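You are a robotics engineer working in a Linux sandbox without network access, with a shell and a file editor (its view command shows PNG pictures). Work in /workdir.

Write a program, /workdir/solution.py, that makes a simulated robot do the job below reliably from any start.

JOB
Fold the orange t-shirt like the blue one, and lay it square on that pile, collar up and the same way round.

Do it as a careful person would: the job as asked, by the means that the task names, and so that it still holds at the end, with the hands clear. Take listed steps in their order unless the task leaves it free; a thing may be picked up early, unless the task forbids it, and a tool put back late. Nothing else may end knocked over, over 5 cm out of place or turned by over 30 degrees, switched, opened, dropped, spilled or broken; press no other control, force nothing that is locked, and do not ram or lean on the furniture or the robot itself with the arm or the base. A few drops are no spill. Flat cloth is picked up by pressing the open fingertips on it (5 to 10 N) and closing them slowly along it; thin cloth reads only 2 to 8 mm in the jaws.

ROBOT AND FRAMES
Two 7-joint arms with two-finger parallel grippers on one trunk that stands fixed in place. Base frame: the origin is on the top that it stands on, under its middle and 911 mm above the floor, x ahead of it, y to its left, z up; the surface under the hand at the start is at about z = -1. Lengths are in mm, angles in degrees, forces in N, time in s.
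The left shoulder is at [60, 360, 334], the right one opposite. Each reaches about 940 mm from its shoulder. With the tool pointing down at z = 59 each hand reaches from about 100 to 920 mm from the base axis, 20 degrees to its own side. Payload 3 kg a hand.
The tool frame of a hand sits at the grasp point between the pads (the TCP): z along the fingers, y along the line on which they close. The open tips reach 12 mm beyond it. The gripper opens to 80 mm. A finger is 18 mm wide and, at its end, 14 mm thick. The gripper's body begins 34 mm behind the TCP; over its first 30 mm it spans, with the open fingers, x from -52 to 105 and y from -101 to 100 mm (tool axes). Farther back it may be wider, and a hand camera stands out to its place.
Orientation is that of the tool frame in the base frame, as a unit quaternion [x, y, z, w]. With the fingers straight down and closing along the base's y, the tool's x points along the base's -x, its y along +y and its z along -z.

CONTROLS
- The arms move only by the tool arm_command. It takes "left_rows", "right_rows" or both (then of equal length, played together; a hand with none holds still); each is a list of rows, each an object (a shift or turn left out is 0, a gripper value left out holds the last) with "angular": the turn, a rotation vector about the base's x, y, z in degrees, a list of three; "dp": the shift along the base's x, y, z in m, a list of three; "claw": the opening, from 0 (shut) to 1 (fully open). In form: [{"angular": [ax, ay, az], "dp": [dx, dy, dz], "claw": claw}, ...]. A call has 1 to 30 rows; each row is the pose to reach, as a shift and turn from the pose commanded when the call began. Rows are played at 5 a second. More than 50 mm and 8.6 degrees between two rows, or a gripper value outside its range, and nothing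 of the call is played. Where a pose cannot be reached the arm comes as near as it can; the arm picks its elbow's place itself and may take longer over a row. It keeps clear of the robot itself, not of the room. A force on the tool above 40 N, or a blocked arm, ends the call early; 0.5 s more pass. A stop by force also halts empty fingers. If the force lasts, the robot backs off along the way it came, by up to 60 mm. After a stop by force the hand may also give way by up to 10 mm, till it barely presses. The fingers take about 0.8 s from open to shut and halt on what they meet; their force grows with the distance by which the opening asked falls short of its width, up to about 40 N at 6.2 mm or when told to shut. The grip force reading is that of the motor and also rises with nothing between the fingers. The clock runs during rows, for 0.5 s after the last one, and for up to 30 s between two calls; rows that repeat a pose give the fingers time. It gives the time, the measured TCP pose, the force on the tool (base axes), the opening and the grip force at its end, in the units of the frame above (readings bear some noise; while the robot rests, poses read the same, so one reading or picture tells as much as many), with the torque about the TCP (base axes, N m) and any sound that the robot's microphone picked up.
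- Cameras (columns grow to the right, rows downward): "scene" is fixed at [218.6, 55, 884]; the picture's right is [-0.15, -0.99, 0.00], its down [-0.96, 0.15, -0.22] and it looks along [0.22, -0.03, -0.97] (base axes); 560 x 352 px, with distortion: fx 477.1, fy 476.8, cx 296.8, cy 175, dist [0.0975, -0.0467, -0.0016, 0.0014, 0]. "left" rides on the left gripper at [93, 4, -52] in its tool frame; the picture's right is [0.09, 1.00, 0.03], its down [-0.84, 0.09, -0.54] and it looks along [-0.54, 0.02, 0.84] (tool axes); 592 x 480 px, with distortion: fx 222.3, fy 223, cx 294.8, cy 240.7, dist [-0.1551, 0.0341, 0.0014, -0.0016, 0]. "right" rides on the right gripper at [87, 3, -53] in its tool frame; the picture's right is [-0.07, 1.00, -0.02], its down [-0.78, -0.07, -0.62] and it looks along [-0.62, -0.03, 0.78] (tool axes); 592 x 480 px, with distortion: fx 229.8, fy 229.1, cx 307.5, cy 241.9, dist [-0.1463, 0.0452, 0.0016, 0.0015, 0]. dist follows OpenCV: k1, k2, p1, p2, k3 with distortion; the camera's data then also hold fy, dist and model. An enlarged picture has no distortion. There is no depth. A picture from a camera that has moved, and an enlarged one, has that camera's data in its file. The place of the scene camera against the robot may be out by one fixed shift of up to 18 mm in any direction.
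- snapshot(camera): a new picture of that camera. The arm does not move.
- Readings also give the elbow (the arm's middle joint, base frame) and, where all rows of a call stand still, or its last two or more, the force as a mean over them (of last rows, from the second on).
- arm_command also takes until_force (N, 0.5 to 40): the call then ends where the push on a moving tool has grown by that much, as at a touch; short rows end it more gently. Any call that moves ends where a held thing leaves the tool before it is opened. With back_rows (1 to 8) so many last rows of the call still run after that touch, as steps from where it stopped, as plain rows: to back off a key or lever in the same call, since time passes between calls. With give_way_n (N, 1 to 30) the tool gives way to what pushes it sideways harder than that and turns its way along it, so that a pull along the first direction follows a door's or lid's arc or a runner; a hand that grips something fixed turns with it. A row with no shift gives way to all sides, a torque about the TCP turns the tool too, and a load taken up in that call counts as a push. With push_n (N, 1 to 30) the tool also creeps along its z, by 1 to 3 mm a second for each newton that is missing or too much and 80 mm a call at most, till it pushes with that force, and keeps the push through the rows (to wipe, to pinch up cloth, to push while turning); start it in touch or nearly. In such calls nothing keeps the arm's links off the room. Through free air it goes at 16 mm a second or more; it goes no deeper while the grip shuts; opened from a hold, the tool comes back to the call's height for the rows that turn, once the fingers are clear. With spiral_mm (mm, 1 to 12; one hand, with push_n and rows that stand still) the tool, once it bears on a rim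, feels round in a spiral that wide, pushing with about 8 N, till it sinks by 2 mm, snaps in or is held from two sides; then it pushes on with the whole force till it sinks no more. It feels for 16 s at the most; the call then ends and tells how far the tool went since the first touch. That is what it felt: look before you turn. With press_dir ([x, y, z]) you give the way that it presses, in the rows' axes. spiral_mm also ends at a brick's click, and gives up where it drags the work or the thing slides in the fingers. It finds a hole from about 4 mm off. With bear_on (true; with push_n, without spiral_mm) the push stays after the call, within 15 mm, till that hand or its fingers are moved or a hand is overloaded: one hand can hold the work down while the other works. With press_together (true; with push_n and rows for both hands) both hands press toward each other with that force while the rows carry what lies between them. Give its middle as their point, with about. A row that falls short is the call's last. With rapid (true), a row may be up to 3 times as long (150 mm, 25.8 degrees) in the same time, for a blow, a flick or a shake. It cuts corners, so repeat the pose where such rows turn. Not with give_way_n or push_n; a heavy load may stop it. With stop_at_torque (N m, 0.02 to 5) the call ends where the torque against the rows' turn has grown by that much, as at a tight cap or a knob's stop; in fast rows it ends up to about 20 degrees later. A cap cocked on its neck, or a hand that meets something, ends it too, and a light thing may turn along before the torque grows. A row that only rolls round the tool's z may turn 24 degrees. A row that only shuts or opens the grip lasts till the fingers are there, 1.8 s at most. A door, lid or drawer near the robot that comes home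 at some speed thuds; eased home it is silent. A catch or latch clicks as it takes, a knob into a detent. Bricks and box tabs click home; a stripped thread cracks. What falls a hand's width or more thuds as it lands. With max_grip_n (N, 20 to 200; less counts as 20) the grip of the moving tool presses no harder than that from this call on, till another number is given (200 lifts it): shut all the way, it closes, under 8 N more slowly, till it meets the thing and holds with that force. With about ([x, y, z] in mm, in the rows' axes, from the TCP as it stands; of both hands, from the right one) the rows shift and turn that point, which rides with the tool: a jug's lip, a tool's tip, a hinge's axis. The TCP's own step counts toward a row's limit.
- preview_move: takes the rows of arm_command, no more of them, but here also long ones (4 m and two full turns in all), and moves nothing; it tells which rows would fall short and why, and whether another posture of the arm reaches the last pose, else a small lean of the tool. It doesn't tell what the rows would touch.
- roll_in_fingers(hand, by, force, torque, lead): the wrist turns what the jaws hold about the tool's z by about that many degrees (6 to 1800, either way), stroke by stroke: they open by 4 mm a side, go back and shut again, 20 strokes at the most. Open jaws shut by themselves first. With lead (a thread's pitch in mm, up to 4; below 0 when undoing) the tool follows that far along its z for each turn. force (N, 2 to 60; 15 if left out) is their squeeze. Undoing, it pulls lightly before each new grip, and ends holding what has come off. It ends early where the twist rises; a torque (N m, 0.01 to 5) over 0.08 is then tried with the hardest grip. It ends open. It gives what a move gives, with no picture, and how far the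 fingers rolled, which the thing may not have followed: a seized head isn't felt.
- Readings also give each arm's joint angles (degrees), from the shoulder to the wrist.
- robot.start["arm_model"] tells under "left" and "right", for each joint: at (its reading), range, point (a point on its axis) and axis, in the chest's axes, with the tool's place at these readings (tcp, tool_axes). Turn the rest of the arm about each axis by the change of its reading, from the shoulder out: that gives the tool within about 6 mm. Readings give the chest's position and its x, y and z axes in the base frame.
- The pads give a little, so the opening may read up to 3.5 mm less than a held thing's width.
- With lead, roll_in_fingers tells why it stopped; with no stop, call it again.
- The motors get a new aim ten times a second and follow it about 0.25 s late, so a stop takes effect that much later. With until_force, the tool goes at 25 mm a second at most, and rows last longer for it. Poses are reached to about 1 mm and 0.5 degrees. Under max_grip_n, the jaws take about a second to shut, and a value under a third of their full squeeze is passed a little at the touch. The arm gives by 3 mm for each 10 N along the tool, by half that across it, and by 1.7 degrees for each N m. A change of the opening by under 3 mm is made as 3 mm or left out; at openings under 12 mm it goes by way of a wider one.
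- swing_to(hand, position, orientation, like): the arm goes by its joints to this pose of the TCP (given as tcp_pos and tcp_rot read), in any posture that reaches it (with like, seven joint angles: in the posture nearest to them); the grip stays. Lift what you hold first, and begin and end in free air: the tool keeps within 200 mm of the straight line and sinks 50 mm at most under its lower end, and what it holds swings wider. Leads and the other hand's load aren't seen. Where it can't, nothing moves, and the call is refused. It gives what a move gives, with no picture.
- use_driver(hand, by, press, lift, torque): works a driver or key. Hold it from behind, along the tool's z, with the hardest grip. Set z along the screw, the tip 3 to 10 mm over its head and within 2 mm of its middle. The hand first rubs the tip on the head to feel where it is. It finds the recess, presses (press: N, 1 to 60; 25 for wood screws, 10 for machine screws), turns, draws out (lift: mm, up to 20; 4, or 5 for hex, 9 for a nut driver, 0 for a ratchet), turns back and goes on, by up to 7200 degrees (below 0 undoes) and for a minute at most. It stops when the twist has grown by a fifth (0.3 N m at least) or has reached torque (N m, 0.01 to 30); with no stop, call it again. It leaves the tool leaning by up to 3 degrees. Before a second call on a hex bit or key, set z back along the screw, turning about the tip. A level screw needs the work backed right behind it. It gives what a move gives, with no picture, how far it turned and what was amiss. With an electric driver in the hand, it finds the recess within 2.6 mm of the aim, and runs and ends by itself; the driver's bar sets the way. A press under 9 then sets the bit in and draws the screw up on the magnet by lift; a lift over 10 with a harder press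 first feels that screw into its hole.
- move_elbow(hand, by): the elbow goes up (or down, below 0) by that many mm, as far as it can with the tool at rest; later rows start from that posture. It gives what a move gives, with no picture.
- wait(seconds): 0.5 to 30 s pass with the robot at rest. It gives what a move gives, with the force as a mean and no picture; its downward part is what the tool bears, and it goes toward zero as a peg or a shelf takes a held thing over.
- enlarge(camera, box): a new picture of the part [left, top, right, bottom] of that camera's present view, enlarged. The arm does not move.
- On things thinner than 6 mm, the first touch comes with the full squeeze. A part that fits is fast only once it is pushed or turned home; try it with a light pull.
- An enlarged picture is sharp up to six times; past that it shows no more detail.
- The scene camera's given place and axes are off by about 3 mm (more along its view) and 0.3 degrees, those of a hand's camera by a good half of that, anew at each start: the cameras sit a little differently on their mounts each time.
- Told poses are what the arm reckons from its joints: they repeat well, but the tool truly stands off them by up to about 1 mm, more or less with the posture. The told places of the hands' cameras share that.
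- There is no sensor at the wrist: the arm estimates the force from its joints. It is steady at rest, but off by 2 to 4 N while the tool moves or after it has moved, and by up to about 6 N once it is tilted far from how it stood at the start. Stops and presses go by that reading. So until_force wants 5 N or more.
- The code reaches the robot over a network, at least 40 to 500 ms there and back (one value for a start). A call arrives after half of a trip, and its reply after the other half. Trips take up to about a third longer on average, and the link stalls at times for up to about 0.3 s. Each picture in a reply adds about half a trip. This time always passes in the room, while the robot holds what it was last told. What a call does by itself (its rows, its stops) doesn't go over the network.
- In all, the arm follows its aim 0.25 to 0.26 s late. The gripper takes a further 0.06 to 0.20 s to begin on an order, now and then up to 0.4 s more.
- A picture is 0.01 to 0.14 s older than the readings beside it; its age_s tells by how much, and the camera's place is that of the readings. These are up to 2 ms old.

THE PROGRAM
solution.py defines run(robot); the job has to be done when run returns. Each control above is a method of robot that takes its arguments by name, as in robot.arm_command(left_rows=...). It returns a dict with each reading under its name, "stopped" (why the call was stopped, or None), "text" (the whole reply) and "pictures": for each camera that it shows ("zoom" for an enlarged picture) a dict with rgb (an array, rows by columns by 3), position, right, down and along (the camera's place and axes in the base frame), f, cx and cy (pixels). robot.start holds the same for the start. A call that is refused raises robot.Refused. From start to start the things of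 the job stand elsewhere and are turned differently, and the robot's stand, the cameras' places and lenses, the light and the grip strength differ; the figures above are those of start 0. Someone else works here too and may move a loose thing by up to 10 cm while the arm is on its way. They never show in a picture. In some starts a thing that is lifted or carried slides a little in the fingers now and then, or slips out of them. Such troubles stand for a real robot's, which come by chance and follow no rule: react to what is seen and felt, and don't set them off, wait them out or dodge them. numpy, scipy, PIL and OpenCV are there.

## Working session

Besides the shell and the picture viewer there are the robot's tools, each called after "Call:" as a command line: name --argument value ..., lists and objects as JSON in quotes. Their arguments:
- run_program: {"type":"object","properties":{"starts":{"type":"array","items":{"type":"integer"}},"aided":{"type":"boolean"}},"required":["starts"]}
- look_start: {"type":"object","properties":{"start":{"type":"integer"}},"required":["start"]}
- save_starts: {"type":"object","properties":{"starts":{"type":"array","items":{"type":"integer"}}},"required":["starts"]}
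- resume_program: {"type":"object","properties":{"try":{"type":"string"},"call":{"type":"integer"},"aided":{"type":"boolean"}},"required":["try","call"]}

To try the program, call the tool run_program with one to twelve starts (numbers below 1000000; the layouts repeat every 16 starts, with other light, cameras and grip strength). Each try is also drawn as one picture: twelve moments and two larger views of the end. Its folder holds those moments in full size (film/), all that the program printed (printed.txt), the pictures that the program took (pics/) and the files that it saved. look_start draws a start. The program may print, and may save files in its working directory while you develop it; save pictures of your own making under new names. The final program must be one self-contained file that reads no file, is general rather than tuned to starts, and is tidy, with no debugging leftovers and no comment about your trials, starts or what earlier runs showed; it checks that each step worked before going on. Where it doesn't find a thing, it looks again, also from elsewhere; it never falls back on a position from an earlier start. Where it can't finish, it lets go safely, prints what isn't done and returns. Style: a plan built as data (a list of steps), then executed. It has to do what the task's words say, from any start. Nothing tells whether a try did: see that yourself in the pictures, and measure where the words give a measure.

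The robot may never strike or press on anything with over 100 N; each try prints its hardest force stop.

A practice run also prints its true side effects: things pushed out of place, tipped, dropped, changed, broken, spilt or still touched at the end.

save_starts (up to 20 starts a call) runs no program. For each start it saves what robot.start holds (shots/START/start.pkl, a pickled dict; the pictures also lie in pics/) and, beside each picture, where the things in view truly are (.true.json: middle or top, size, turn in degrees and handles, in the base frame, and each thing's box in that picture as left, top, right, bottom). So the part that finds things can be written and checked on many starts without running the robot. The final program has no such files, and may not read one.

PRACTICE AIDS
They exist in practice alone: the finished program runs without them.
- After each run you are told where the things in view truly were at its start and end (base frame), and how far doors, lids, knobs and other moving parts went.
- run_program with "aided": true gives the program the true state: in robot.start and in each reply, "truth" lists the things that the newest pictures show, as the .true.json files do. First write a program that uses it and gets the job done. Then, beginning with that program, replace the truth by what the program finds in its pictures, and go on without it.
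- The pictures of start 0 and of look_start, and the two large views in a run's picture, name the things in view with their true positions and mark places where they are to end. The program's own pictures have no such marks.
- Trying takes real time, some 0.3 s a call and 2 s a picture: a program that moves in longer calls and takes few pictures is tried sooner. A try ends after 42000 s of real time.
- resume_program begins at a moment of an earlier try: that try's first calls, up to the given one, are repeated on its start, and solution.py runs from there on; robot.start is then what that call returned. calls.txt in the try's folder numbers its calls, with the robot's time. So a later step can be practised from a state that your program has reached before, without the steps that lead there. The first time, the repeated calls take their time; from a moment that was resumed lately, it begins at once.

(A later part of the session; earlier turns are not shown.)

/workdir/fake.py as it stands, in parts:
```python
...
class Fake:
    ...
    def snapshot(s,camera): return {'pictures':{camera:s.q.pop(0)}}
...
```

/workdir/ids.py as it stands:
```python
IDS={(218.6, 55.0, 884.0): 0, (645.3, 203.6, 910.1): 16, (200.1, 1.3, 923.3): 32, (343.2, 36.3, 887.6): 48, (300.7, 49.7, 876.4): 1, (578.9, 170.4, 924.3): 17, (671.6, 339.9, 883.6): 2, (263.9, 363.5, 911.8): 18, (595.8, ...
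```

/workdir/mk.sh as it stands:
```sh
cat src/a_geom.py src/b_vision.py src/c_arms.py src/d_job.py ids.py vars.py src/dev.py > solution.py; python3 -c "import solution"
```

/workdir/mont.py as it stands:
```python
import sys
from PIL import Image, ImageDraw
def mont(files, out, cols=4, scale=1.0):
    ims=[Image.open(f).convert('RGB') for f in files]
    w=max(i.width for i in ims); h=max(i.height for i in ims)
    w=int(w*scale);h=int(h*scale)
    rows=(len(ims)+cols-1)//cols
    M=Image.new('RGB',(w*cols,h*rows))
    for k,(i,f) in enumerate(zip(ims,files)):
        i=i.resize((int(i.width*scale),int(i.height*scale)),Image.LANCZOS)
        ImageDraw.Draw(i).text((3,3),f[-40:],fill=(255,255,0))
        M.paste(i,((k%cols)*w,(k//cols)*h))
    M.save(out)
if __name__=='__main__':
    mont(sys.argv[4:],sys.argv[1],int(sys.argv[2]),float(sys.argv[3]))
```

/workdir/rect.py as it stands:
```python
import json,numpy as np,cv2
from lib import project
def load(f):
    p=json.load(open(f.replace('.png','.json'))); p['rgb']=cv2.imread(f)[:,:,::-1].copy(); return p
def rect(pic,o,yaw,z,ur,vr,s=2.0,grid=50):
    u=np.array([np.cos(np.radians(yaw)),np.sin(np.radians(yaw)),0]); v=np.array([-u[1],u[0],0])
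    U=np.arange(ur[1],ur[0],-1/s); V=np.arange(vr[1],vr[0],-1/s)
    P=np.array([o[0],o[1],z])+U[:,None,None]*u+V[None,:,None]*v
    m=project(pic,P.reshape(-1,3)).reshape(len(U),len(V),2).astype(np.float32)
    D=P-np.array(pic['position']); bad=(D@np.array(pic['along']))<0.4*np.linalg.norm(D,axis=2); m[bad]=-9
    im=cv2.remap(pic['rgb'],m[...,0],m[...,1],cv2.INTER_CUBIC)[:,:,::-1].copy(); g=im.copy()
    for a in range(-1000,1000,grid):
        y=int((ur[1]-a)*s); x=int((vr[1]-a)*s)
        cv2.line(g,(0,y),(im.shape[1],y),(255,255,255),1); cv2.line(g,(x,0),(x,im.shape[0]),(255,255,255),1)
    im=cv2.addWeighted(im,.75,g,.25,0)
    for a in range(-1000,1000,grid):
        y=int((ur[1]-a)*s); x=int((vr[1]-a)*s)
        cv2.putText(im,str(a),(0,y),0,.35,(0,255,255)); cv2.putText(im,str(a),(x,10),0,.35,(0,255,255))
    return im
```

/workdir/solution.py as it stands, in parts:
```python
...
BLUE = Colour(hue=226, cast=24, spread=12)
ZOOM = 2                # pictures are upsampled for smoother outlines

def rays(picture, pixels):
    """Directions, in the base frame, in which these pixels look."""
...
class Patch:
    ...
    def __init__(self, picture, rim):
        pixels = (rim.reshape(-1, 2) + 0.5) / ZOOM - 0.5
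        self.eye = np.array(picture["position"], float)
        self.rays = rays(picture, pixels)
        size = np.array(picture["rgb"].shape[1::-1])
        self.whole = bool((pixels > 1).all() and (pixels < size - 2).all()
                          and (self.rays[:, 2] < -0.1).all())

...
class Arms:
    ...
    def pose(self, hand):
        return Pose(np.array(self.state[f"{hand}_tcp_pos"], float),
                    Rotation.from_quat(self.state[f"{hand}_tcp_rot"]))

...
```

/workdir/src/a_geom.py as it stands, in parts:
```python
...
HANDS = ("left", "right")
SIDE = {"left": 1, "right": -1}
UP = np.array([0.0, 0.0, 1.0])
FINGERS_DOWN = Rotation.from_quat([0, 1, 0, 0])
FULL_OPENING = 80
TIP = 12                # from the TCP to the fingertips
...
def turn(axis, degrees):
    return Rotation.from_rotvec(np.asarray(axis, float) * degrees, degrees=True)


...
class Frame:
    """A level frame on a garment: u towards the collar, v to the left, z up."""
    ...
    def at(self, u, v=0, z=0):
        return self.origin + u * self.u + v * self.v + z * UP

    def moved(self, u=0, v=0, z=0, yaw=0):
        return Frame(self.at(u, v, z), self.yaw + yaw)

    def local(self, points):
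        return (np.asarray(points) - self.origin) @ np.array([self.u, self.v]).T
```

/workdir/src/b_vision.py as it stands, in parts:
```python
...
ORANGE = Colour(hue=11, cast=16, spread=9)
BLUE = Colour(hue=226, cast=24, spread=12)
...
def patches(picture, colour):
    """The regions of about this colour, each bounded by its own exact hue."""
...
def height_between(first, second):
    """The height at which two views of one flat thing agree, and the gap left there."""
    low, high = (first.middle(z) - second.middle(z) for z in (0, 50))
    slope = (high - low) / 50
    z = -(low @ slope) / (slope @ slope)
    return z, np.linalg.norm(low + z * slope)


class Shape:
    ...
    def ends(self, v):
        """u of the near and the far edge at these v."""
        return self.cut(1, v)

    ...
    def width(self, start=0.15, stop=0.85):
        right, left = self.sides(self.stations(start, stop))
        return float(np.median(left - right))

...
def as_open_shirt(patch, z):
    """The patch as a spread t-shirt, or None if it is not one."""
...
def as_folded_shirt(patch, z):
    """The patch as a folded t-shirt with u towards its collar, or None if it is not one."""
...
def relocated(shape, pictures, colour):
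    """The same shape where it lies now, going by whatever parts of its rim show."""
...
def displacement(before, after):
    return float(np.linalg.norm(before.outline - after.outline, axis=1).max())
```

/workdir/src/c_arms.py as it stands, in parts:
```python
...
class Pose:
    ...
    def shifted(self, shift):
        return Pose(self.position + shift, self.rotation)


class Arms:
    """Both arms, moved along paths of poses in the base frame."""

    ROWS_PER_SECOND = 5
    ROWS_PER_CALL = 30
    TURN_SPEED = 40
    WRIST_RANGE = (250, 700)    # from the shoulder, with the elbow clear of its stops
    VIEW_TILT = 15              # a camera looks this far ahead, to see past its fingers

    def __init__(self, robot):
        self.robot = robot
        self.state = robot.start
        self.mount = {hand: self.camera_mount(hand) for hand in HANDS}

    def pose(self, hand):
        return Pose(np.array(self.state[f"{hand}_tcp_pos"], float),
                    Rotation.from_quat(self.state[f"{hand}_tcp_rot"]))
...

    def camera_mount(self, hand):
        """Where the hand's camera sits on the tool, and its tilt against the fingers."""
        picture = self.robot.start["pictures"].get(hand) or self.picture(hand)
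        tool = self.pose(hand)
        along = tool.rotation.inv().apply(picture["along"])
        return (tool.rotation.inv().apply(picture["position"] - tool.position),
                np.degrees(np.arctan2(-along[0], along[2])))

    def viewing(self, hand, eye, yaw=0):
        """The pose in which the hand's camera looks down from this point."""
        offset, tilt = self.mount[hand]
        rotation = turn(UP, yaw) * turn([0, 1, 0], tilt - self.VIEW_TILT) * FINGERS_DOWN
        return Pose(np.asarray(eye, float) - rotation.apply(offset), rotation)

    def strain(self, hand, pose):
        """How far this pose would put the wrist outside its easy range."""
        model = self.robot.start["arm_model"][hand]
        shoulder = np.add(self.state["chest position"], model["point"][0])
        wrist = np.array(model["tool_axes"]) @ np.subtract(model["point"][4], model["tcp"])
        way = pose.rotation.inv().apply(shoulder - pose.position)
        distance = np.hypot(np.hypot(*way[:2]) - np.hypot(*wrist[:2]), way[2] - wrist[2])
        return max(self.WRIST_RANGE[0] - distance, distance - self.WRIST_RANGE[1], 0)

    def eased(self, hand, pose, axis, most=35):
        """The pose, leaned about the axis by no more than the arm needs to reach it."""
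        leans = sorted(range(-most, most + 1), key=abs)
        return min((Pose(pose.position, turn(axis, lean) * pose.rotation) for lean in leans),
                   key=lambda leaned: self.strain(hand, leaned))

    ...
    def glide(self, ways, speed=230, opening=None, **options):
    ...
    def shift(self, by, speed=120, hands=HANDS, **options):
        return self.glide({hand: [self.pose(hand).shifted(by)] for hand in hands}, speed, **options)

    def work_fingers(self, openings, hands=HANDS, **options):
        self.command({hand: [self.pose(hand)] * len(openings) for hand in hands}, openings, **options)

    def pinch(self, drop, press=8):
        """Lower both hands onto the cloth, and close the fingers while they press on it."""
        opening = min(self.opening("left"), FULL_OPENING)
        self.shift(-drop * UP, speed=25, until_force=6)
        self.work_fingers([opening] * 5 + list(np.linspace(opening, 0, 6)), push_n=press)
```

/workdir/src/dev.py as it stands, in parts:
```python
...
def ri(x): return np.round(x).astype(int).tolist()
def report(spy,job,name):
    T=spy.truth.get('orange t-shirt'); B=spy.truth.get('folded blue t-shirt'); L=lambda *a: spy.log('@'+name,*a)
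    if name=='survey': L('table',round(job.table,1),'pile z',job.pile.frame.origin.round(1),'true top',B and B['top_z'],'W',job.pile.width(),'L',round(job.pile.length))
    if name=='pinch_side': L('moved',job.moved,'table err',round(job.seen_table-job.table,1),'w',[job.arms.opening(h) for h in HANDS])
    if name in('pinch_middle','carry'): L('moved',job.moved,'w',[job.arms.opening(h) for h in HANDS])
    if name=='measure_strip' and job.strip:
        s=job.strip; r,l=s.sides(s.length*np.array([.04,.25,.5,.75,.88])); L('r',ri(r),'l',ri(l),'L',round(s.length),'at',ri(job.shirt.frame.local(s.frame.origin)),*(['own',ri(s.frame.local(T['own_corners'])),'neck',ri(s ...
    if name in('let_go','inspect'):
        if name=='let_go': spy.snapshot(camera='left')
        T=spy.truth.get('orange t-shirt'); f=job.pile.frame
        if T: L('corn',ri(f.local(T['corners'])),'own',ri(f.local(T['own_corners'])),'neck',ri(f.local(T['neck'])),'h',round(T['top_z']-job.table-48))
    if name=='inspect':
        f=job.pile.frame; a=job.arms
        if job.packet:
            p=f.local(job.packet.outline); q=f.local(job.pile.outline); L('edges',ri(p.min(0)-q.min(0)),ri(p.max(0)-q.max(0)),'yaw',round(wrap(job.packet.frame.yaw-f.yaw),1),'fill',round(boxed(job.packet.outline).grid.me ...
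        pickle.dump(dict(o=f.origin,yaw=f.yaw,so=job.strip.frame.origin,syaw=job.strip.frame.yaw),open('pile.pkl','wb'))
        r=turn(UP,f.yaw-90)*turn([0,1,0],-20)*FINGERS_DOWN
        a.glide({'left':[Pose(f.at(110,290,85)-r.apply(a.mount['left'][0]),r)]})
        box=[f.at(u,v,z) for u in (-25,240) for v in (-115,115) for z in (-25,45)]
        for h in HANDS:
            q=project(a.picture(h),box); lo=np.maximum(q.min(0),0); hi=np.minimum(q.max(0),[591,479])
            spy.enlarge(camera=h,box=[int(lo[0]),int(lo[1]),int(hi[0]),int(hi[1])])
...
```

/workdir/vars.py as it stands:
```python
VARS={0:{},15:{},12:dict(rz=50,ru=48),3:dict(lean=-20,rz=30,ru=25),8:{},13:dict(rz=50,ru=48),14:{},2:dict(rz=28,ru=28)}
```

```bash
cd /workdir; cut -c1-260 runs/013_start3/log.txt
```

```text
@strip corn [[206, -80, 16], [207, 84, 11], [-218, 85, 2], [-215, -86, 13]] own [[-218, 14, 2], [-215, -27, 2], [122, 66, 6], [119, -74, 1]] neck [[210, 5, 2]] top 21
 #4 t=48.9 L [455 341  22] fz=0.1 w=80.0 g=0.0 q=[-3, 21, 8, 148, 73, 17, -144] R [488 203  22] fz=1.7 w=79.6 g=0.1 q=[52, 53, 1, 86, -1, 42, -50]
 #5 t=50.5 L [456 341  11] fz=2.9 w=79.8 g=0.1 q=[-4, 23, 9, 147, 75, 16, -147] R [488 204  10] fz=1.9 w=79.6 g=0.1 q=[52, 54, 1, 85, -1, 41, -50] stopped in row 5 (left hand): the force on the tool changed by as much as was asked; the commanded pose now lies 
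 #6 t=59.9 L [456 339  10] fz=8.2 w=6.8 g=27.8 q=[-4, 23, 9, 147, 75, 16, -146] R [489 204   9] fz=7.5 w=8.4 g=8.8 q=[52, 54, 1, 84, -1, 41, -50]
@pinched corn [[170, -77, 17], [170, 87, 12], [-176, 97, 12], [-174, -93, 2]] own [[-183, 31, 2], [-178, -38, 2], [88, 65, 5], [88, -74, 1]] neck [[174, 8, 2]] top 40
 #8 t=63.1 L [454 342 278] fz=-1.3 w=6.8 g=27.4 q=[-6, -24, 2, 153, 27, 51, -98] R [487 201 275] fz=-0.7 w=8.4 g=8.2 q=[50, 31, 4, 82, -2, 67, -49]
 #9 t=67.3 L [ 577 -100  285] fz=-0.8 w=6.8 g=27.1 q=[19, 21, 23, 104, 6, 40, -39] R [ 616 -239  286] fz=0.0 w=8.4 g=8.0 q=[23, 6, -11, 118, 1, 56, -94]
@hang corn [[318, 77, 66], [224, 103, 64], [224, -75, 59], [298, -86, 66]] own [[245, 39, 49], [253, -37, 53], [265, 51, 125], [261, -41, 103]] neck [[288, 2, 55]] top 268
 #12 t=73.0 L [ 361 -159   74] fz=-1.0 w=6.8 g=27.2 q=[46, 31, 13, 128, -3, 3, -17] R [ 399 -298   73] fz=0.3 w=8.4 g=8.6 q=[20, 4, -9, 165, 3, 10, -97]
@down corn [[203, -93, 23], [204, 94, 17], [30, 86, 7], [34, -90, 21]] own [[203, 44, 10], [203, -36, 11], [141, 54, 15], [161, -38, 11]] neck [[214, 4, 9]] top 56
 #15 t=78.8 L [ 362 -159   74] fz=-1.1 w=27.8 g=0.0 q=[46, 31, 13, 128, -3, 3, -17] R [ 399 -298   73] fz=0.6 w=28.4 g=0.1 q=[20, 4, -8, 165, 4, 10, -99]
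 #16 t=80.3 L [ 371 -156  134] fz=0.3 w=27.8 g=0.0 q=[41, 23, 17, 129, -1, 10, -18] R [ 408 -296  133] fz=-0.7 w=28.4 g=0.1 q=[24, -8, -15, 164, -5, 24, -92]
@open corn [[207, -92, 23], [207, 93, 17], [11, 84, 11], [8, -89, 14]] own [[206, 43, 9], [207, -36, 10], [144, 54, 15], [164, -37, 11]] neck [[217, 3, 7]] top 38
```

```bash
cd /workdir && python3 mont.py m1.png 4 0.7 $(ls runs/013_start3/pics/*.png | tail -7) runs/013_start3/film/11*
```

```text
(no output)
```

View /workdir/m1.png

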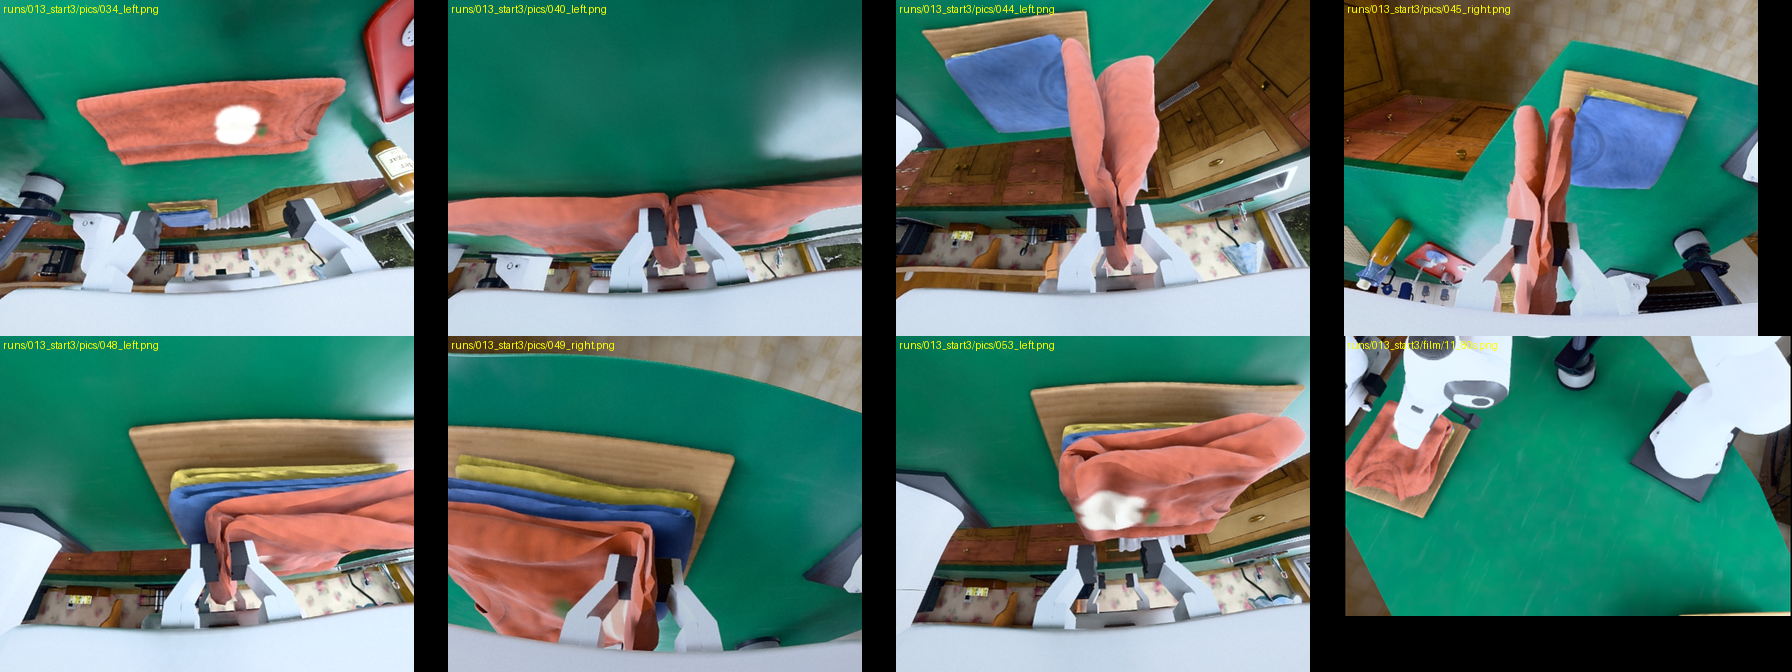

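```bash
cd /workdir && cat > layouts.py <<'E'
import glob,json,numpy as np
L={}
for f in glob.glob('shots/*/pics/*.true.json')+glob.glob('shots/*/*.true.json'):
    n=int(f.split('/')[1])%16; d=json.load(open(f)); d=d if isinstance(d,list) else d.get('things',d)
    for t in d: L.setdefault(n,{})[t['name']]=t
if __name__=='__main__':
    for n in sorted(L): print(n,[k for k in L[n] if 'blue' in k or 'board' in k or 'orange' in k])
    print(L[0]['folded blue t-shirt'],L[0]['linen board'])
E
python3 layouts.py; cat tv.py | head -40
```

```text
0 ['orange t-shirt', 'folded blue t-shirt', 'linen board']
1 ['orange t-shirt', 'folded blue t-shirt', 'linen board']
2 ['orange t-shirt', 'folded blue t-shirt']
3 ['orange t-shirt', 'folded blue t-shirt', 'linen board']
4 ['orange t-shirt', 'folded blue t-shirt', 'linen board']
5 ['orange t-shirt']
6 ['orange t-shirt', 'folded blue t-shirt', 'linen board']
7 ['orange t-shirt', 'folded blue t-shirt', 'linen board']
8 ['orange t-shirt', 'folded blue t-shirt', 'linen board']
9 ['orange t-shirt', 'folded blue t-shirt']
10 ['orange t-shirt', 'folded blue t-shirt', 'linen board']
11 ['orange t-shirt']
12 ['orange t-shirt', 'folded blue t-shirt']
13 ['orange t-shirt', 'folded blue t-shirt', 'linen board']
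14 ['orange t-shirt', 'folded blue t-shirt', 'linen board']
15 ['orange t-shirt', 'folded blue t-shirt']
{'name': 'folded blue t-shirt', 'centre': [309.0, -364.0, 37.0], 'corners': [[430.0, -321.0, 42.0], [237.0, -252.0, 38.0], [175.0, -377.0, 39.0], [346.0, -487.0, 43.0]], 'top_z': 47.0} {'name': 'linen board', 'centre': [306.0, -367.0, 3.0], 'size': [230.0, 260.0, 8.0], 'yaw': -118.0, 'tilt': 0, 'foot_top_z': [-1.0, 7.0]}
import glob,pickle,time,re
exec(open('src/a_geom.py').read()+open('src/b_vision.py').read())
from rect import load
def first(pic,col,fn,z):
    for p in patches(pic,col):
        s=fn(p,z)
        if s: return p,s
    return None,None
for d in sorted(glob.glob('runs/009*')+glob.glob('runs/010*')):
    try: T=pickle.load(open(d+'/truth.pkl','rb'))
    except: continue
    P=[load(f) for f in sorted(glob.glob(d+'/pics/*.png'))[3:]]
    o=T['orange t-shirt']; c=np.array(o['own_corners']); hem=(c[0]+c[1])/2; n=np.array(o['neck']); F=Frame(hem,np.degrees(np.arctan2(*(n-hem)[1::-1])))
    tz=T['linen board']['foot_top_z'][0]; t0=time.time()
    O=[first(P[i],ORANGE,as_open_shirt,0) for i in (0,1,2)]; B=[first(P[i],BLUE,as_folded_shirt,35) for i in (0,1,2,3)]
    print(d[9:].ljust(8),''.join('x' if s is None else '.' for p,s in O+B),end=' ')
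    try:
        z,g=height_between(O[2][0],O[1][0]); s=as_open_shirt(O[2][0],z)
        print(f'z{z-tz:.1f} g{g:.1f}',F.local(s.frame.origin).round(1),f'{s.frame.yaw-F.yaw:.1f} L{s.length:.0f} W{s.width(.05,.5):.0f} S{s.span:.0f} sym{s.symmetry():.3f} n{s.notch():.0f}',end=' | ')
    except Exception as e: print(e,end='')
    try:
        z,g=height_between(B[0][0],B[3][0]); s=as_folded_shirt(B[3][0],z); bl=T['folded blue t-shirt']; G=Frame(bl['centre'],T['linen board']['yaw']+90)
        print(f'z{z-bl["top_z"]:.1f} g{g:.1f}',G.local(s.frame.origin).round(1),f'{s.frame.yaw-G.yaw:.1f} L{s.length:.0f} W{s.width():.0f} n{s.notch():.0f}/{s.reversed().notch():.0f} t{time.time()-t0:.1f}')
    except Exception as e: print(e)
```

```bash
cd /workdir && cat > layouts.py <<'E'
import glob,pickle,numpy as np
exec(open('src/a_geom.py').read()+open('src/b_vision.py').read()+open('src/c_arms.py').read())
L={}
for d in sorted(glob.glob('runs/009*')+glob.glob('runs/010*')):
    try: L.setdefault(int(d.split('start')[1])%16,{}).update(pickle.load(open(d+'/truth.pkl','rb')))
    except: pass
def frames(n):
    T=L[n]; o=T['orange t-shirt']; c=np.array(o['own_corners']); hem=(c[0]+c[1])/2; k=np.array(o['neck'])
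    bl=T['folded blue t-shirt']
    return Frame(hem,np.degrees(np.arctan2(*(k-hem)[1::-1]))),Frame([*bl['centre'][:2],bl['top_z']],T['linen board']['yaw']+90).moved(u=-108)
class R: start=pickle.load(open('shots/3/start.pkl','rb'))
A=Arms(R)
def pose(f,h,u,z,lean,half,side): return Pose(f.at(u,SIDE[h]*half,z),turn(f.v,lean)*turn(f.u,-SIDE[h]*side)*turn(UP,f.yaw-90*SIDE[h])*FINGERS_DOWN)
if __name__=='__main__':
    A.WRIST_RANGE=(1000,2000)
    for n in sorted(L):
        s,p=frames(n)
        c=s.local(L[n]['folded blue t-shirt']['corners']); c=c[c[:,1].argmax()]
        print(n,'hem',s.origin[:2].round(),round(s.yaw),'pile',p.origin[:2].round(),round(p.yaw),'nearest',c.round(),'dist',[round(1000-A.strain('right',pose(p,'right',u,u,l,70,0))) for u,l in((35,0),(35,10),(35,20),(42,28),(50,35),(60,40))],'old',round(1000-A.strain('right',pose(p,'right',36,35,35,57,18))),
          'Lfar',[round(1000-A.strain('left',pose(p,'left',260,z,l,70,20))) for z,l in ((250,0),(180,0),(180,-20))])
E
python3 layouts.py; grep '^ #3[0-9]' runs/011_start{0,15,12}/log.txt | cut -c10-200 | grep -v 'w=2[78]\|w=0'
```

```text
0 hem [192.  49.] -12 pile [ 214. -313.] -28 nearest [ 106. -285.] dist [80, 108, 144, 180, 214, 242] old 195 Lfar [735, 725, 672]
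1 hem [304. 182.] -13 pile [ 273. -241.] -11 nearest [ 255. -317.] dist [158, 189, 224, 260, 294, 321] old 267 Lfar [641, 630, 582]
2 hem [306. 132.] 12 pile [ 215. -221.] 26 nearest [   2. -188.] dist [154, 188, 225, 263, 297, 326] old 287 Lfar [410, 393, 378]
3 hem [265. 204.] 14 pile [ 347. -236.] 13 nearest [ 167. -355.] dist [260, 294, 332, 370, 405, 433] old 392 Lfar [577, 565, 531]
5 hem [220. 165.] -11 pile [ 241. -283.] 13 nearest [ 249. -268.] dist [153, 185, 221, 258, 293, 321] old 287 Lfar [533, 521, 495]
6 hem [204. 192.] 3 pile [ 277. -184.] 2 nearest [ 252. -286.] dist [195, 227, 262, 298, 332, 360] old 304 Lfar [546, 533, 490]
7 hem [299.  80.] 5 pile [ 254. -212.] -9 nearest [ -62. -222.] dist [152, 181, 215, 249, 282, 309] old 253 Lfar [598, 587, 540]
8 hem [226. 188.] 19 pile [ 317. -183.] 10 nearest [ -32. -313.] dist [242, 276, 313, 350, 385, 413] old 363 Lfar [536, 524, 485]
9 hem [288. 177.] -4 pile [ 221. -180.] -24 nearest [ -28. -297.] dist [116, 135, 160, 188, 216, 240] old 177 Lfar [619, 607, 552]
10 hem [230. 218.] -13 pile [ 270. -215.] 12 nearest [ 273. -245.] dist [190, 224, 262, 299, 334, 362] old 316 Lfar [513, 500, 466]
11 hem [238. 123.] 13 pile [ 212. -231.] -2 nearest [ -97. -274.] dist [114, 144, 180, 217, 250, 279] old 227 Lfar [552, 539, 500]
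12 hem [232. 125.] 4 pile [ 188. -221.] 10 nearest [ 116. -228.] dist [112, 143, 179, 216, 250, 278] old 230 Lfar [470, 455, 426]
start0/log.txt: #30 t=69.8 L [410  72 294] fz=-0.9 w=7.7 g=13.1 q=[108, -49, -70, 143, -38, 54, -37] R [387 -40 295] fz=-0.5 w=7.7 g=32.7 q=[34, -19, 8, 149, 22, 37, -52]
start0/log.txt: #31 t=75.3 L [ 470 -375  304] fz=-0.3 w=7.7 g=13.2 q=[71, 51, -21, 54, 29, 58, -69] R [ 420 -478  306] fz=-0.8 w=7.4 g=33.0 q=[5, -32, -30, 152, 3, 55, -86]
start0/log.txt: #34 t=83.4 L [ 272 -278   82] fz=1.0 w=7.7 g=13.1 q=[84, 39, -14, 106, 44, 30, -79] R [ 222 -381   83] fz=1.2 w=7.4 g=32.6 q=[-80, -14, 64, 174, 41, 56, -116]
start15/log.txt: #30 t=63.6 L [436 193 289] fz=-2.1 w=7.8 g=29.8 q=[17, -20, 1, 147, 22, 55, -103] R [402  83 286] fz=-1.6 w=8.4 g=11.1 q=[67, -2, -15, 133, 12, 32, -30]
start15/log.txt: #31 t=67.6 L [ 458 -229  299] fz=-0.2 w=7.8 g=30.0 q=[38, 23, 18, 98, 4, 44, -33] R [ 468 -343  297] fz=-0.9 w=8.4 g=11.1 q=[48, -31, -50, 146, -6, 56, -89]
start15/log.txt: #34 t=73.9 L [ 238 -248   75] fz=0.3 w=7.8 g=30.3 q=[62, 34, 11, 120, -6, 9, -9] R [ 249 -362   73] fz=3.7 w=8.1 g=10.2 q=[65, 2, -72, 168, 16, 50, -111]
start12/log.txt: #30 t=59.7 L [433 205 293] fz=-0.4 w=8.2 g=7.6 q=[14, -25, 3, 153, 24, 49, -85] R [440  92 291] fz=-0.2 w=7.8 g=11.2 q=[42, 4, 5, 123, 19, 41, -59]
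start12/log.txt: #31 t=62.9 L [ 426 -115  303] fz=-1.2 w=8.2 g=7.4 q=[26, 4, 26, 124, 11, 37, -35] R [ 449 -227  301] fz=1.6 w=7.8 g=11.6 q=[29, -23, -16, 147, 15, 54, -96]
start12/log.txt: #34 t=69.0 L [ 222 -158   95] fz=0.4 w=8.2 g=6.8 q=[61, 21, 9, 140, -11, 1, 1] R [ 245 -269   93] fz=2.8 w=7.8 g=11.1 q=[31, -4, -18, 168, 22, 52, -102]Traceback (most recent call last):
  File "/workdir/layouts.py", line 17, in <module>
    s,p=frames(n)
        ~~~~~~^^^
  File "/workdir/layouts.py", line 8, in frames
    T=L[n]; o=T['orange t-shirt']; c=np.array(o['own_corners']); hem=(c[0]+c[1])/2; k=np.array(o['neck'])
              ~^^^^^^^^^^^^^^^^^^
KeyError: 'orange t-shirt'
```

```bash
cd /workdir && python3 - <<'E'
import glob,pickle,numpy as np
from scipy.spatial.transform import Rotation as R
import solution as S
rows=[]
for f in sorted(glob.glob('shots/*/start.pkl')):
    s=pickle.load(open(f,'rb'))
    for h in S.HANDS:
        p=s['pictures'][h]; r=R.from_quat(s[h+'_tcp_rot']).inv(); o=r.apply(np.subtract(p['position'],s[h+'_tcp_pos']))
        H,W=p['rgb'].shape[:2]
        d=r.apply(S.rays(p,[[W*.25,0],[W*.5,0],[W*.75,0],[p['cx'],p['cy']],[0,p['cy']],[p['cx'],H]])); a=np.degrees(np.arctan2(-d[:,0],d[:,2]))
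        tip=np.degrees(np.arctan2(o[0]-9,12-o[2]))
        rows.append([p['f'],W,H,*o,a[:3].max(),a[3],tip,a[5],tip-a[:3].max()])
rows=np.array(rows); np.set_printoptions(suppress=True,linewidth=150)
print('f W H ox oy oz top axis tip bottom range'); print(np.percentile(rows,[0,10,50,90,100],axis=0).round())
E
cat runs/011_start8/log.txt | tail -22 | head -5 | cut -c1-250
```

```text
f W H ox oy oz top axis tip bottom range
[[190. 592. 480.  81.  -6. -56. -23.  29.  49.  63.  48.]
 [201. 592. 480.  84.  -4. -54. -20.  30.  50.  80.  60.]
 [222. 592. 480.  88.  -0. -52. -15.  35.  51.  85.  66.]
 [250. 592. 480.  93.   5. -49.  -9.  38.  53.  90.  72.]
 [364. 592. 480.  95.   6. -48.   3.  39.  54.  92.  76.]]
 #15 t=26.0 L [638 238   6] fz=8.4 w=3.7 g=28.8 q=[-3, 41, 14, 114, -20, 27, 45] R [265 109   6] fz=8.6 w=3.7 g=29.3 q=[54, 33, 10, 132, -17, 17, 60]
@pinch_side moved 4.00000000000012 table err 4.6 w [3.7, 3.7]
 #16 t=29.7 L [668 157 356] fz=-0.4 w=3.7 g=29.5 q=[-3, 17, 24, 95, -7, 70, 42] R [288  24 356] fz=0.7 w=3.7 g=29.6 q=[44, -19, 15, 135, 5, 64, 36]
 #17 t=35.9 L [575 420 191] fz=-0.9 w=3.7 g=29.1 q=[26, 8, -32, 133, 7, 40, 8] R [197 287 191] fz=0.0 w=3.7 g=29.1 q=[54, 32, 27, 99, -17, 54, 70] stops so far: 1 stopped in row 18 (left hand): the arm was blocked (arm near the other arm); the comman
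@FAIL fold_sides Trouble('stopped in row 18 (left hand): the arm was blocked (arm near the other arm); the commanded pose is now the measured one')
```

```bash
cd /workdir && cp -r src src_v1 && python3 - <<'E'
s=open('src/c_arms.py').read()
a=s.index("    def camera_mount"); b=s.index("    def strain")
s=s[:a]+'''    def camera_mount(self, hand):
        """The camera's place on the tool, and the angles between which it sees past the fingers."""
        picture = self.robot.start["pictures"].get(hand) or self.picture(hand)
        tool = self.pose(hand)
        offset = tool.rotation.inv().apply(picture["position"] - tool.position)
        top = tool.rotation.inv().apply(rays(picture, [picture["cx"], 8])[0])
        return offset, np.degrees([np.arctan2(-top[0], top[2]),
                                   np.arctan2(offset[0] - TIP, TIP - offset[2])])

    def viewing(self, hand, frame, radius):
        """The pose in which the hand's camera sees this far round the frame's origin."""
        offset, angles = self.mount[hand]
        height = np.clip(radius / np.tan(np.radians(np.ptp(angles) / 2)), *self.VIEW_HEIGHTS)
        rotation = turn(UP, frame.yaw) * turn([0, 1, 0], angles.mean()) * FINGERS_DOWN
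        return Pose(frame.at(0, 0, height) - rotation.apply(offset), rotation)

'''+s[b:]
s=s.replace("    VIEW_TILT = 15              # a camera looks this far ahead, to see past its fingers\n","    VIEW_HEIGHTS = (360, 660)\n")
s=s.replace("WRIST_RANGE = (250, 700)","WRIST_RANGE = (235, 700)")
s=s.replace("def pinch(self, drop, press=8):","def pinch(self, drop, press=8.5):")
open('src/c_arms.py','w').write(s)
E
cat > src/d_job.py <<'E'


# ----------------------------------------------------------------------- job

V = dict(half=70, side=dict(left=20, right=0), fold=0.503, w=-5, du=0, press=8.5)


def first_found(pictures, colour, recognise, z):
    for picture in pictures:
        for patch in patches(picture, colour):
            shape = recognise(patch, z)
            if shape:
                return patch, shape
    return None, None


def centre(shape):
    return shape.frame.moved(u=shape.length / 2)


class Job:
    def __init__(self, robot):
        self.arms = Arms(robot)
        self.table = 0.0
        self.shirt = self.pile = self.strip = None

    def survey(self):
        arms = self.arms
        shirt = pile = None
        for u, v in ((0, 0), (60, 0), (-50, 60), (30, -100), (110, 80)):
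            arms.glide({"left": [arms.viewing("left", Frame([460 + u, 170 + v, 0], 0), 370)],
                        "right": [arms.viewing("right", Frame([400 + u, -220 + v, 0], 0), 330)]}, opening=FULL_OPENING)
            left, right = (arms.picture(hand) for hand in HANDS)
            shirt = shirt or first_found([left, right], ORANGE, as_open_shirt, self.table)[1]
            pile = pile or first_found([right, left], BLUE, as_folded_shirt, self.table + 35)[1]
            if shirt and pile:
                break
        views = []
        for side in (1, -1):
            arms.glide({"left": [arms.viewing("left", centre(shirt).moved(v=90 * side + 40), 300)],
                        "right": [arms.viewing("right", centre(pile).moved(v=85 * side), 170)]})
            views.append((first_found([arms.picture("left")], ORANGE, as_open_shirt, self.table)[0],
                          first_found([arms.picture("right")], BLUE, as_folded_shirt, self.table + 35)[0]))
        z, gap = height_between(views[0][0], views[1][0])
        self.table = z - 4
        self.shirt = as_open_shirt(views[1][0], z)
        z, gap = height_between(views[0][1], views[1][1])
        self.pile = as_folded_shirt(views[1][1], z)

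    def on_table(self, frame):
        return Frame([*frame.origin[:2], self.table], frame.yaw)

    def lengthwise(self, frame, points):
        frame = self.on_table(frame)
        along = {"left": float(self.shirt.ends(-self.half)[1]) - 18, "right": 15}
        return {hand: [self.arms.eased(hand, Pose(frame.at(along[hand] + SIDE[hand] * pull, v, z),
                            turn(frame.u, lean) * turn(UP, frame.yaw) * FINGERS_DOWN), frame.u)
                       for v, z, lean, pull in points] for hand in HANDS}

    def pinch_side(self):
        self.half = half = self.pile.width() / 2 + V['w']
        self.arms.glide(self.lengthwise(self.shirt.frame, [(-half, 170, 0, 0)]), opening=40)
        now = relocated(self.shirt, [self.arms.picture(hand) for hand in HANDS], ORANGE)
        self.moved = now and displacement(self.shirt, now)
        self.arms.glide(self.lengthwise(self.shirt.frame, [(-half, 32, 0, 0)]))
        self.arms.pinch(35)
        self.seen_table = self.table
        self.table = np.mean([self.arms.pose(hand).position[2] for hand in HANDS]) - TIP - 3

    def fold_sides(self):
        half, frame = self.half, self.shirt.frame
        least = max(frame.local(self.pile.outline)[:, 1].max() + 205, -70)
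        hem, collar = max(min(110 - frame.origin[1], 20), least), max(10, least)
        self.bed = bed = frame.moved(v=hem, yaw=np.degrees((collar - hem) / self.shirt.length))
        body = self.shirt.width(0.05, 0.5) / 2 + half - 6
        sleeve = self.shirt.span / 2 + half - 6
        self.arms.glide(self.lengthwise(frame, [(-half, 40, 0, 2), (-half, 190, 0, 4)]), 170)
        self.arms.glide(self.lengthwise(bed, [(half - 280, sleeve + 30, 0, 4)]), 170)
        self.arms.glide(self.lengthwise(bed, [(half - 250, sleeve, 0, 4), (half - 110, body + 10, 0, 4),
                                              (half + 5, body - 40, 0, 4), (half - 5, 2 * half + 5, 0, 4)]), 110)
        self.arms.glide(self.lengthwise(bed, [(half - 40, 2 * half - 12, 0, 4), (90 - half, 95, -6, 4),
                                              (17 - half, 28, -12, 4)]), 90)
        self.arms.work_fingers([30])
        self.arms.shift(100 * UP)

    def measure_strip(self):
        arms, frame = self.arms, self.bed
        arms.glide({"left": [arms.pose("left").shifted(120 * frame.v + 150 * UP),
                             arms.viewing("left", frame.moved(u=self.shirt.length / 2), 280)],
                    "right": [arms.pose("right").shifted(-80 * frame.v + 50 * frame.u + 150 * UP),
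                              arms.viewing("right", centre(self.pile).moved(v=-30), 170)]},
                   opening=FULL_OPENING)
        _, self.strip = first_found([arms.picture("left")], ORANGE, as_folded_shirt, self.table + 8)
        _, self.pile = first_found([arms.picture("right")], BLUE, as_folded_shirt, self.pile.frame.origin[2])

    def crosswise(self, frame, points):
        return {hand: [Pose(
            frame.at(u, SIDE[hand] * (V['half'] + pull) + 2, z),
            turn(frame.v, lean) * turn(frame.u, -SIDE[hand] * V['side'][hand])
            * turn(UP, frame.yaw - 90 * SIDE[hand]) * FINGERS_DOWN)
            for u, z, lean, pull in points] for hand in HANDS}

    def easy(self, frame, points):
        return {hand: [self.arms.eased(hand, pose, frame.v) for pose in way]
                for hand, way in self.crosswise(frame, points).items()}

    def pinch_middle(self):
        self.crease = V['fold'] * self.strip.length
        self.mid = frame = self.on_table(self.strip.frame).moved(u=self.crease)
        self.arms.glide(self.easy(frame, [(0, 220, 0, 45)]))
        now = relocated(self.strip, [self.arms.picture(hand) for hand in HANDS], ORANGE)
        self.moved = now and displacement(self.strip, now)
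        V['half'] = self.strip.width(0.4, 0.6) / 2 - V.get('inset', 18)
        self.arms.glide(self.crosswise(frame, [(0, 70, 0, 0), (0, 30, 0, 0)]))
        self.arms.pinch(20, V['press'])

    def carry(self):
        self.hang = self.strip.length - self.crease - 22
        self.arms.glide(self.easy(self.mid, [(0, 60, 0, 1), (0, self.hang + 90, 0, 2)]), 125)
        self.arms.glide(self.easy(self.pile.frame.moved(z=5), [(self.pile.length + 45, self.hang + 50, 0, 2)]), 150)
        now = relocated(self.pile, [self.arms.picture(hand) for hand in HANDS], BLUE)
        self.moved = now and displacement(self.pile, now)

    def lay(self):
        top, length = self.pile.frame.moved(z=5), self.pile.length
        for lean in range(0, 41, 2):
            z = max(35, 22 + 100 * np.sin(np.radians(lean)) - 34 * np.cos(np.radians(lean)))
            u = 19 + 0.3 * z + 0.45 * lean + V['du']
            if not any(self.arms.strain(hand, way[0]) for hand, way in self.crosswise(top, [(u, z, lean, 2)]).items()):
                break
        self.release = (u, z, lean)
        first = self.easy(top, [(length + 45, self.hang - 18, 0, 2), (length - 10, self.hang - 33, 0, 2)])
        last = self.crosswise(top, [(120, 105, 0.6 * lean, 2), (u + 35, z + 22, 0.85 * lean, 2), (u, z, lean, 2)])
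        self.arms.glide({hand: first[hand] + last[hand] for hand in HANDS}, 75)

    def let_go(self):
        arms, frame = self.arms, self.pile.frame
        arms.work_fingers([28])
        arms.shift(turn(frame.v, self.release[2]).apply(60 * UP))
        arms.glide({"left": [arms.pose("left").shifted(150 * frame.v + 80 * frame.u + 100 * UP),
                             Pose(frame.at(150, 350, 250), turn(UP, frame.yaw - 90) * FINGERS_DOWN)],
                    "right": [arms.pose("right").shifted(80 * frame.u + 100 * UP),
                              arms.viewing("right", centre(self.pile), 170)]}, opening=FULL_OPENING)
        _, self.packet = first_found([arms.picture("right")], ORANGE, as_folded_shirt, frame.origin[2] + 20)

    def pat(self):
        arms, top = self.arms, self.pile.frame.moved(z=5)
        for v in (24, -24):
            low = arms.eased("right", Pose(top.at(28, v, 25), turn(UP, top.yaw) * FINGERS_DOWN), top.v, 38)
            back = low.rotation.apply([0, 0, -1])
            arms.glide({"right": ([low.shifted(170 * back + 30 * top.u)] if v > 0 else []) + [low.shifted(35 * UP + 8 * top.u)]})
            arms.glide({"right": [low.shifted(-5 * UP)]}, 25, until_force=6)
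            arms.glide({"right": [low.shifted(35 * UP + 8 * top.u)]}, 100)
        arms.glide({"right": [low.shifted(170 * back + 30 * top.u), arms.viewing("right", centre(self.pile), 170)]})

    def inspect(self):
        _, self.packet = first_found([self.arms.picture("right")], ORANGE, as_folded_shirt, self.pile.frame.origin[2] + 20)


PLAN = [Job.survey, Job.pinch_side, Job.fold_sides, Job.measure_strip, Job.pinch_middle, Job.carry, Job.lay, Job.let_go, Job.pat, Job.inspect]


def run(robot):
    job = Job(robot)
    for step in PLAN:
        step(job)
E
python3 - <<'E'
s=open('src/dev.py').read()
s=s.replace("        if name=='let_go': spy.snapshot(camera='left')\n","")
s=s.replace("if name in('let_go','inspect'):","if name=='lay': L(ri(job.release))\n    if name in('carry','let_go','inspect'):")
s=s.replace("'moved',job.moved","'moved',job.moved and round(job.moved)")
open('src/dev.py','w').write(s)
E
echo "VARS={}" > vars.py; sh mk.sh; python3 fake.py
```

```text
@variant None
 @survey table -18.2 pile z [ 248.6 -294.8   35.5] true top None W 176.0 L 213
 @pinch_side moved 2 table err -8.2 w [3.3, 3.3]
 @measure_strip r [-88, -90, -89, -88, -85] l [87, 88, 92, 86, 84] L 443 at [1, 17]
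 @pinch_middle moved 2 w [8, 8]
 @carry moved 2 w [8, 8]
 @lay [39, 35, 22]
 @inspect edges [-5, -23] [14, 11] yaw -4.0 fill 0.85
 @real 3
```

```bash
cd /workdir && python3 - <<'E'
s=open('src/d_job.py').read()
s=s.replace("Pose(frame.at(150, 350, 250), turn(UP, frame.yaw - 90) * FINGERS_DOWN)","Pose(np.array([470, 220, 320]), turn(UP, -45) * FINGERS_DOWN)")
open('src/d_job.py','w').write(s)
E
sh mk.sh; python3 fake.py | tail -3
```

```text
 @inspect edges [-5, -23] [14, 11] yaw -4.0 fill 0.85
 @real 2
```

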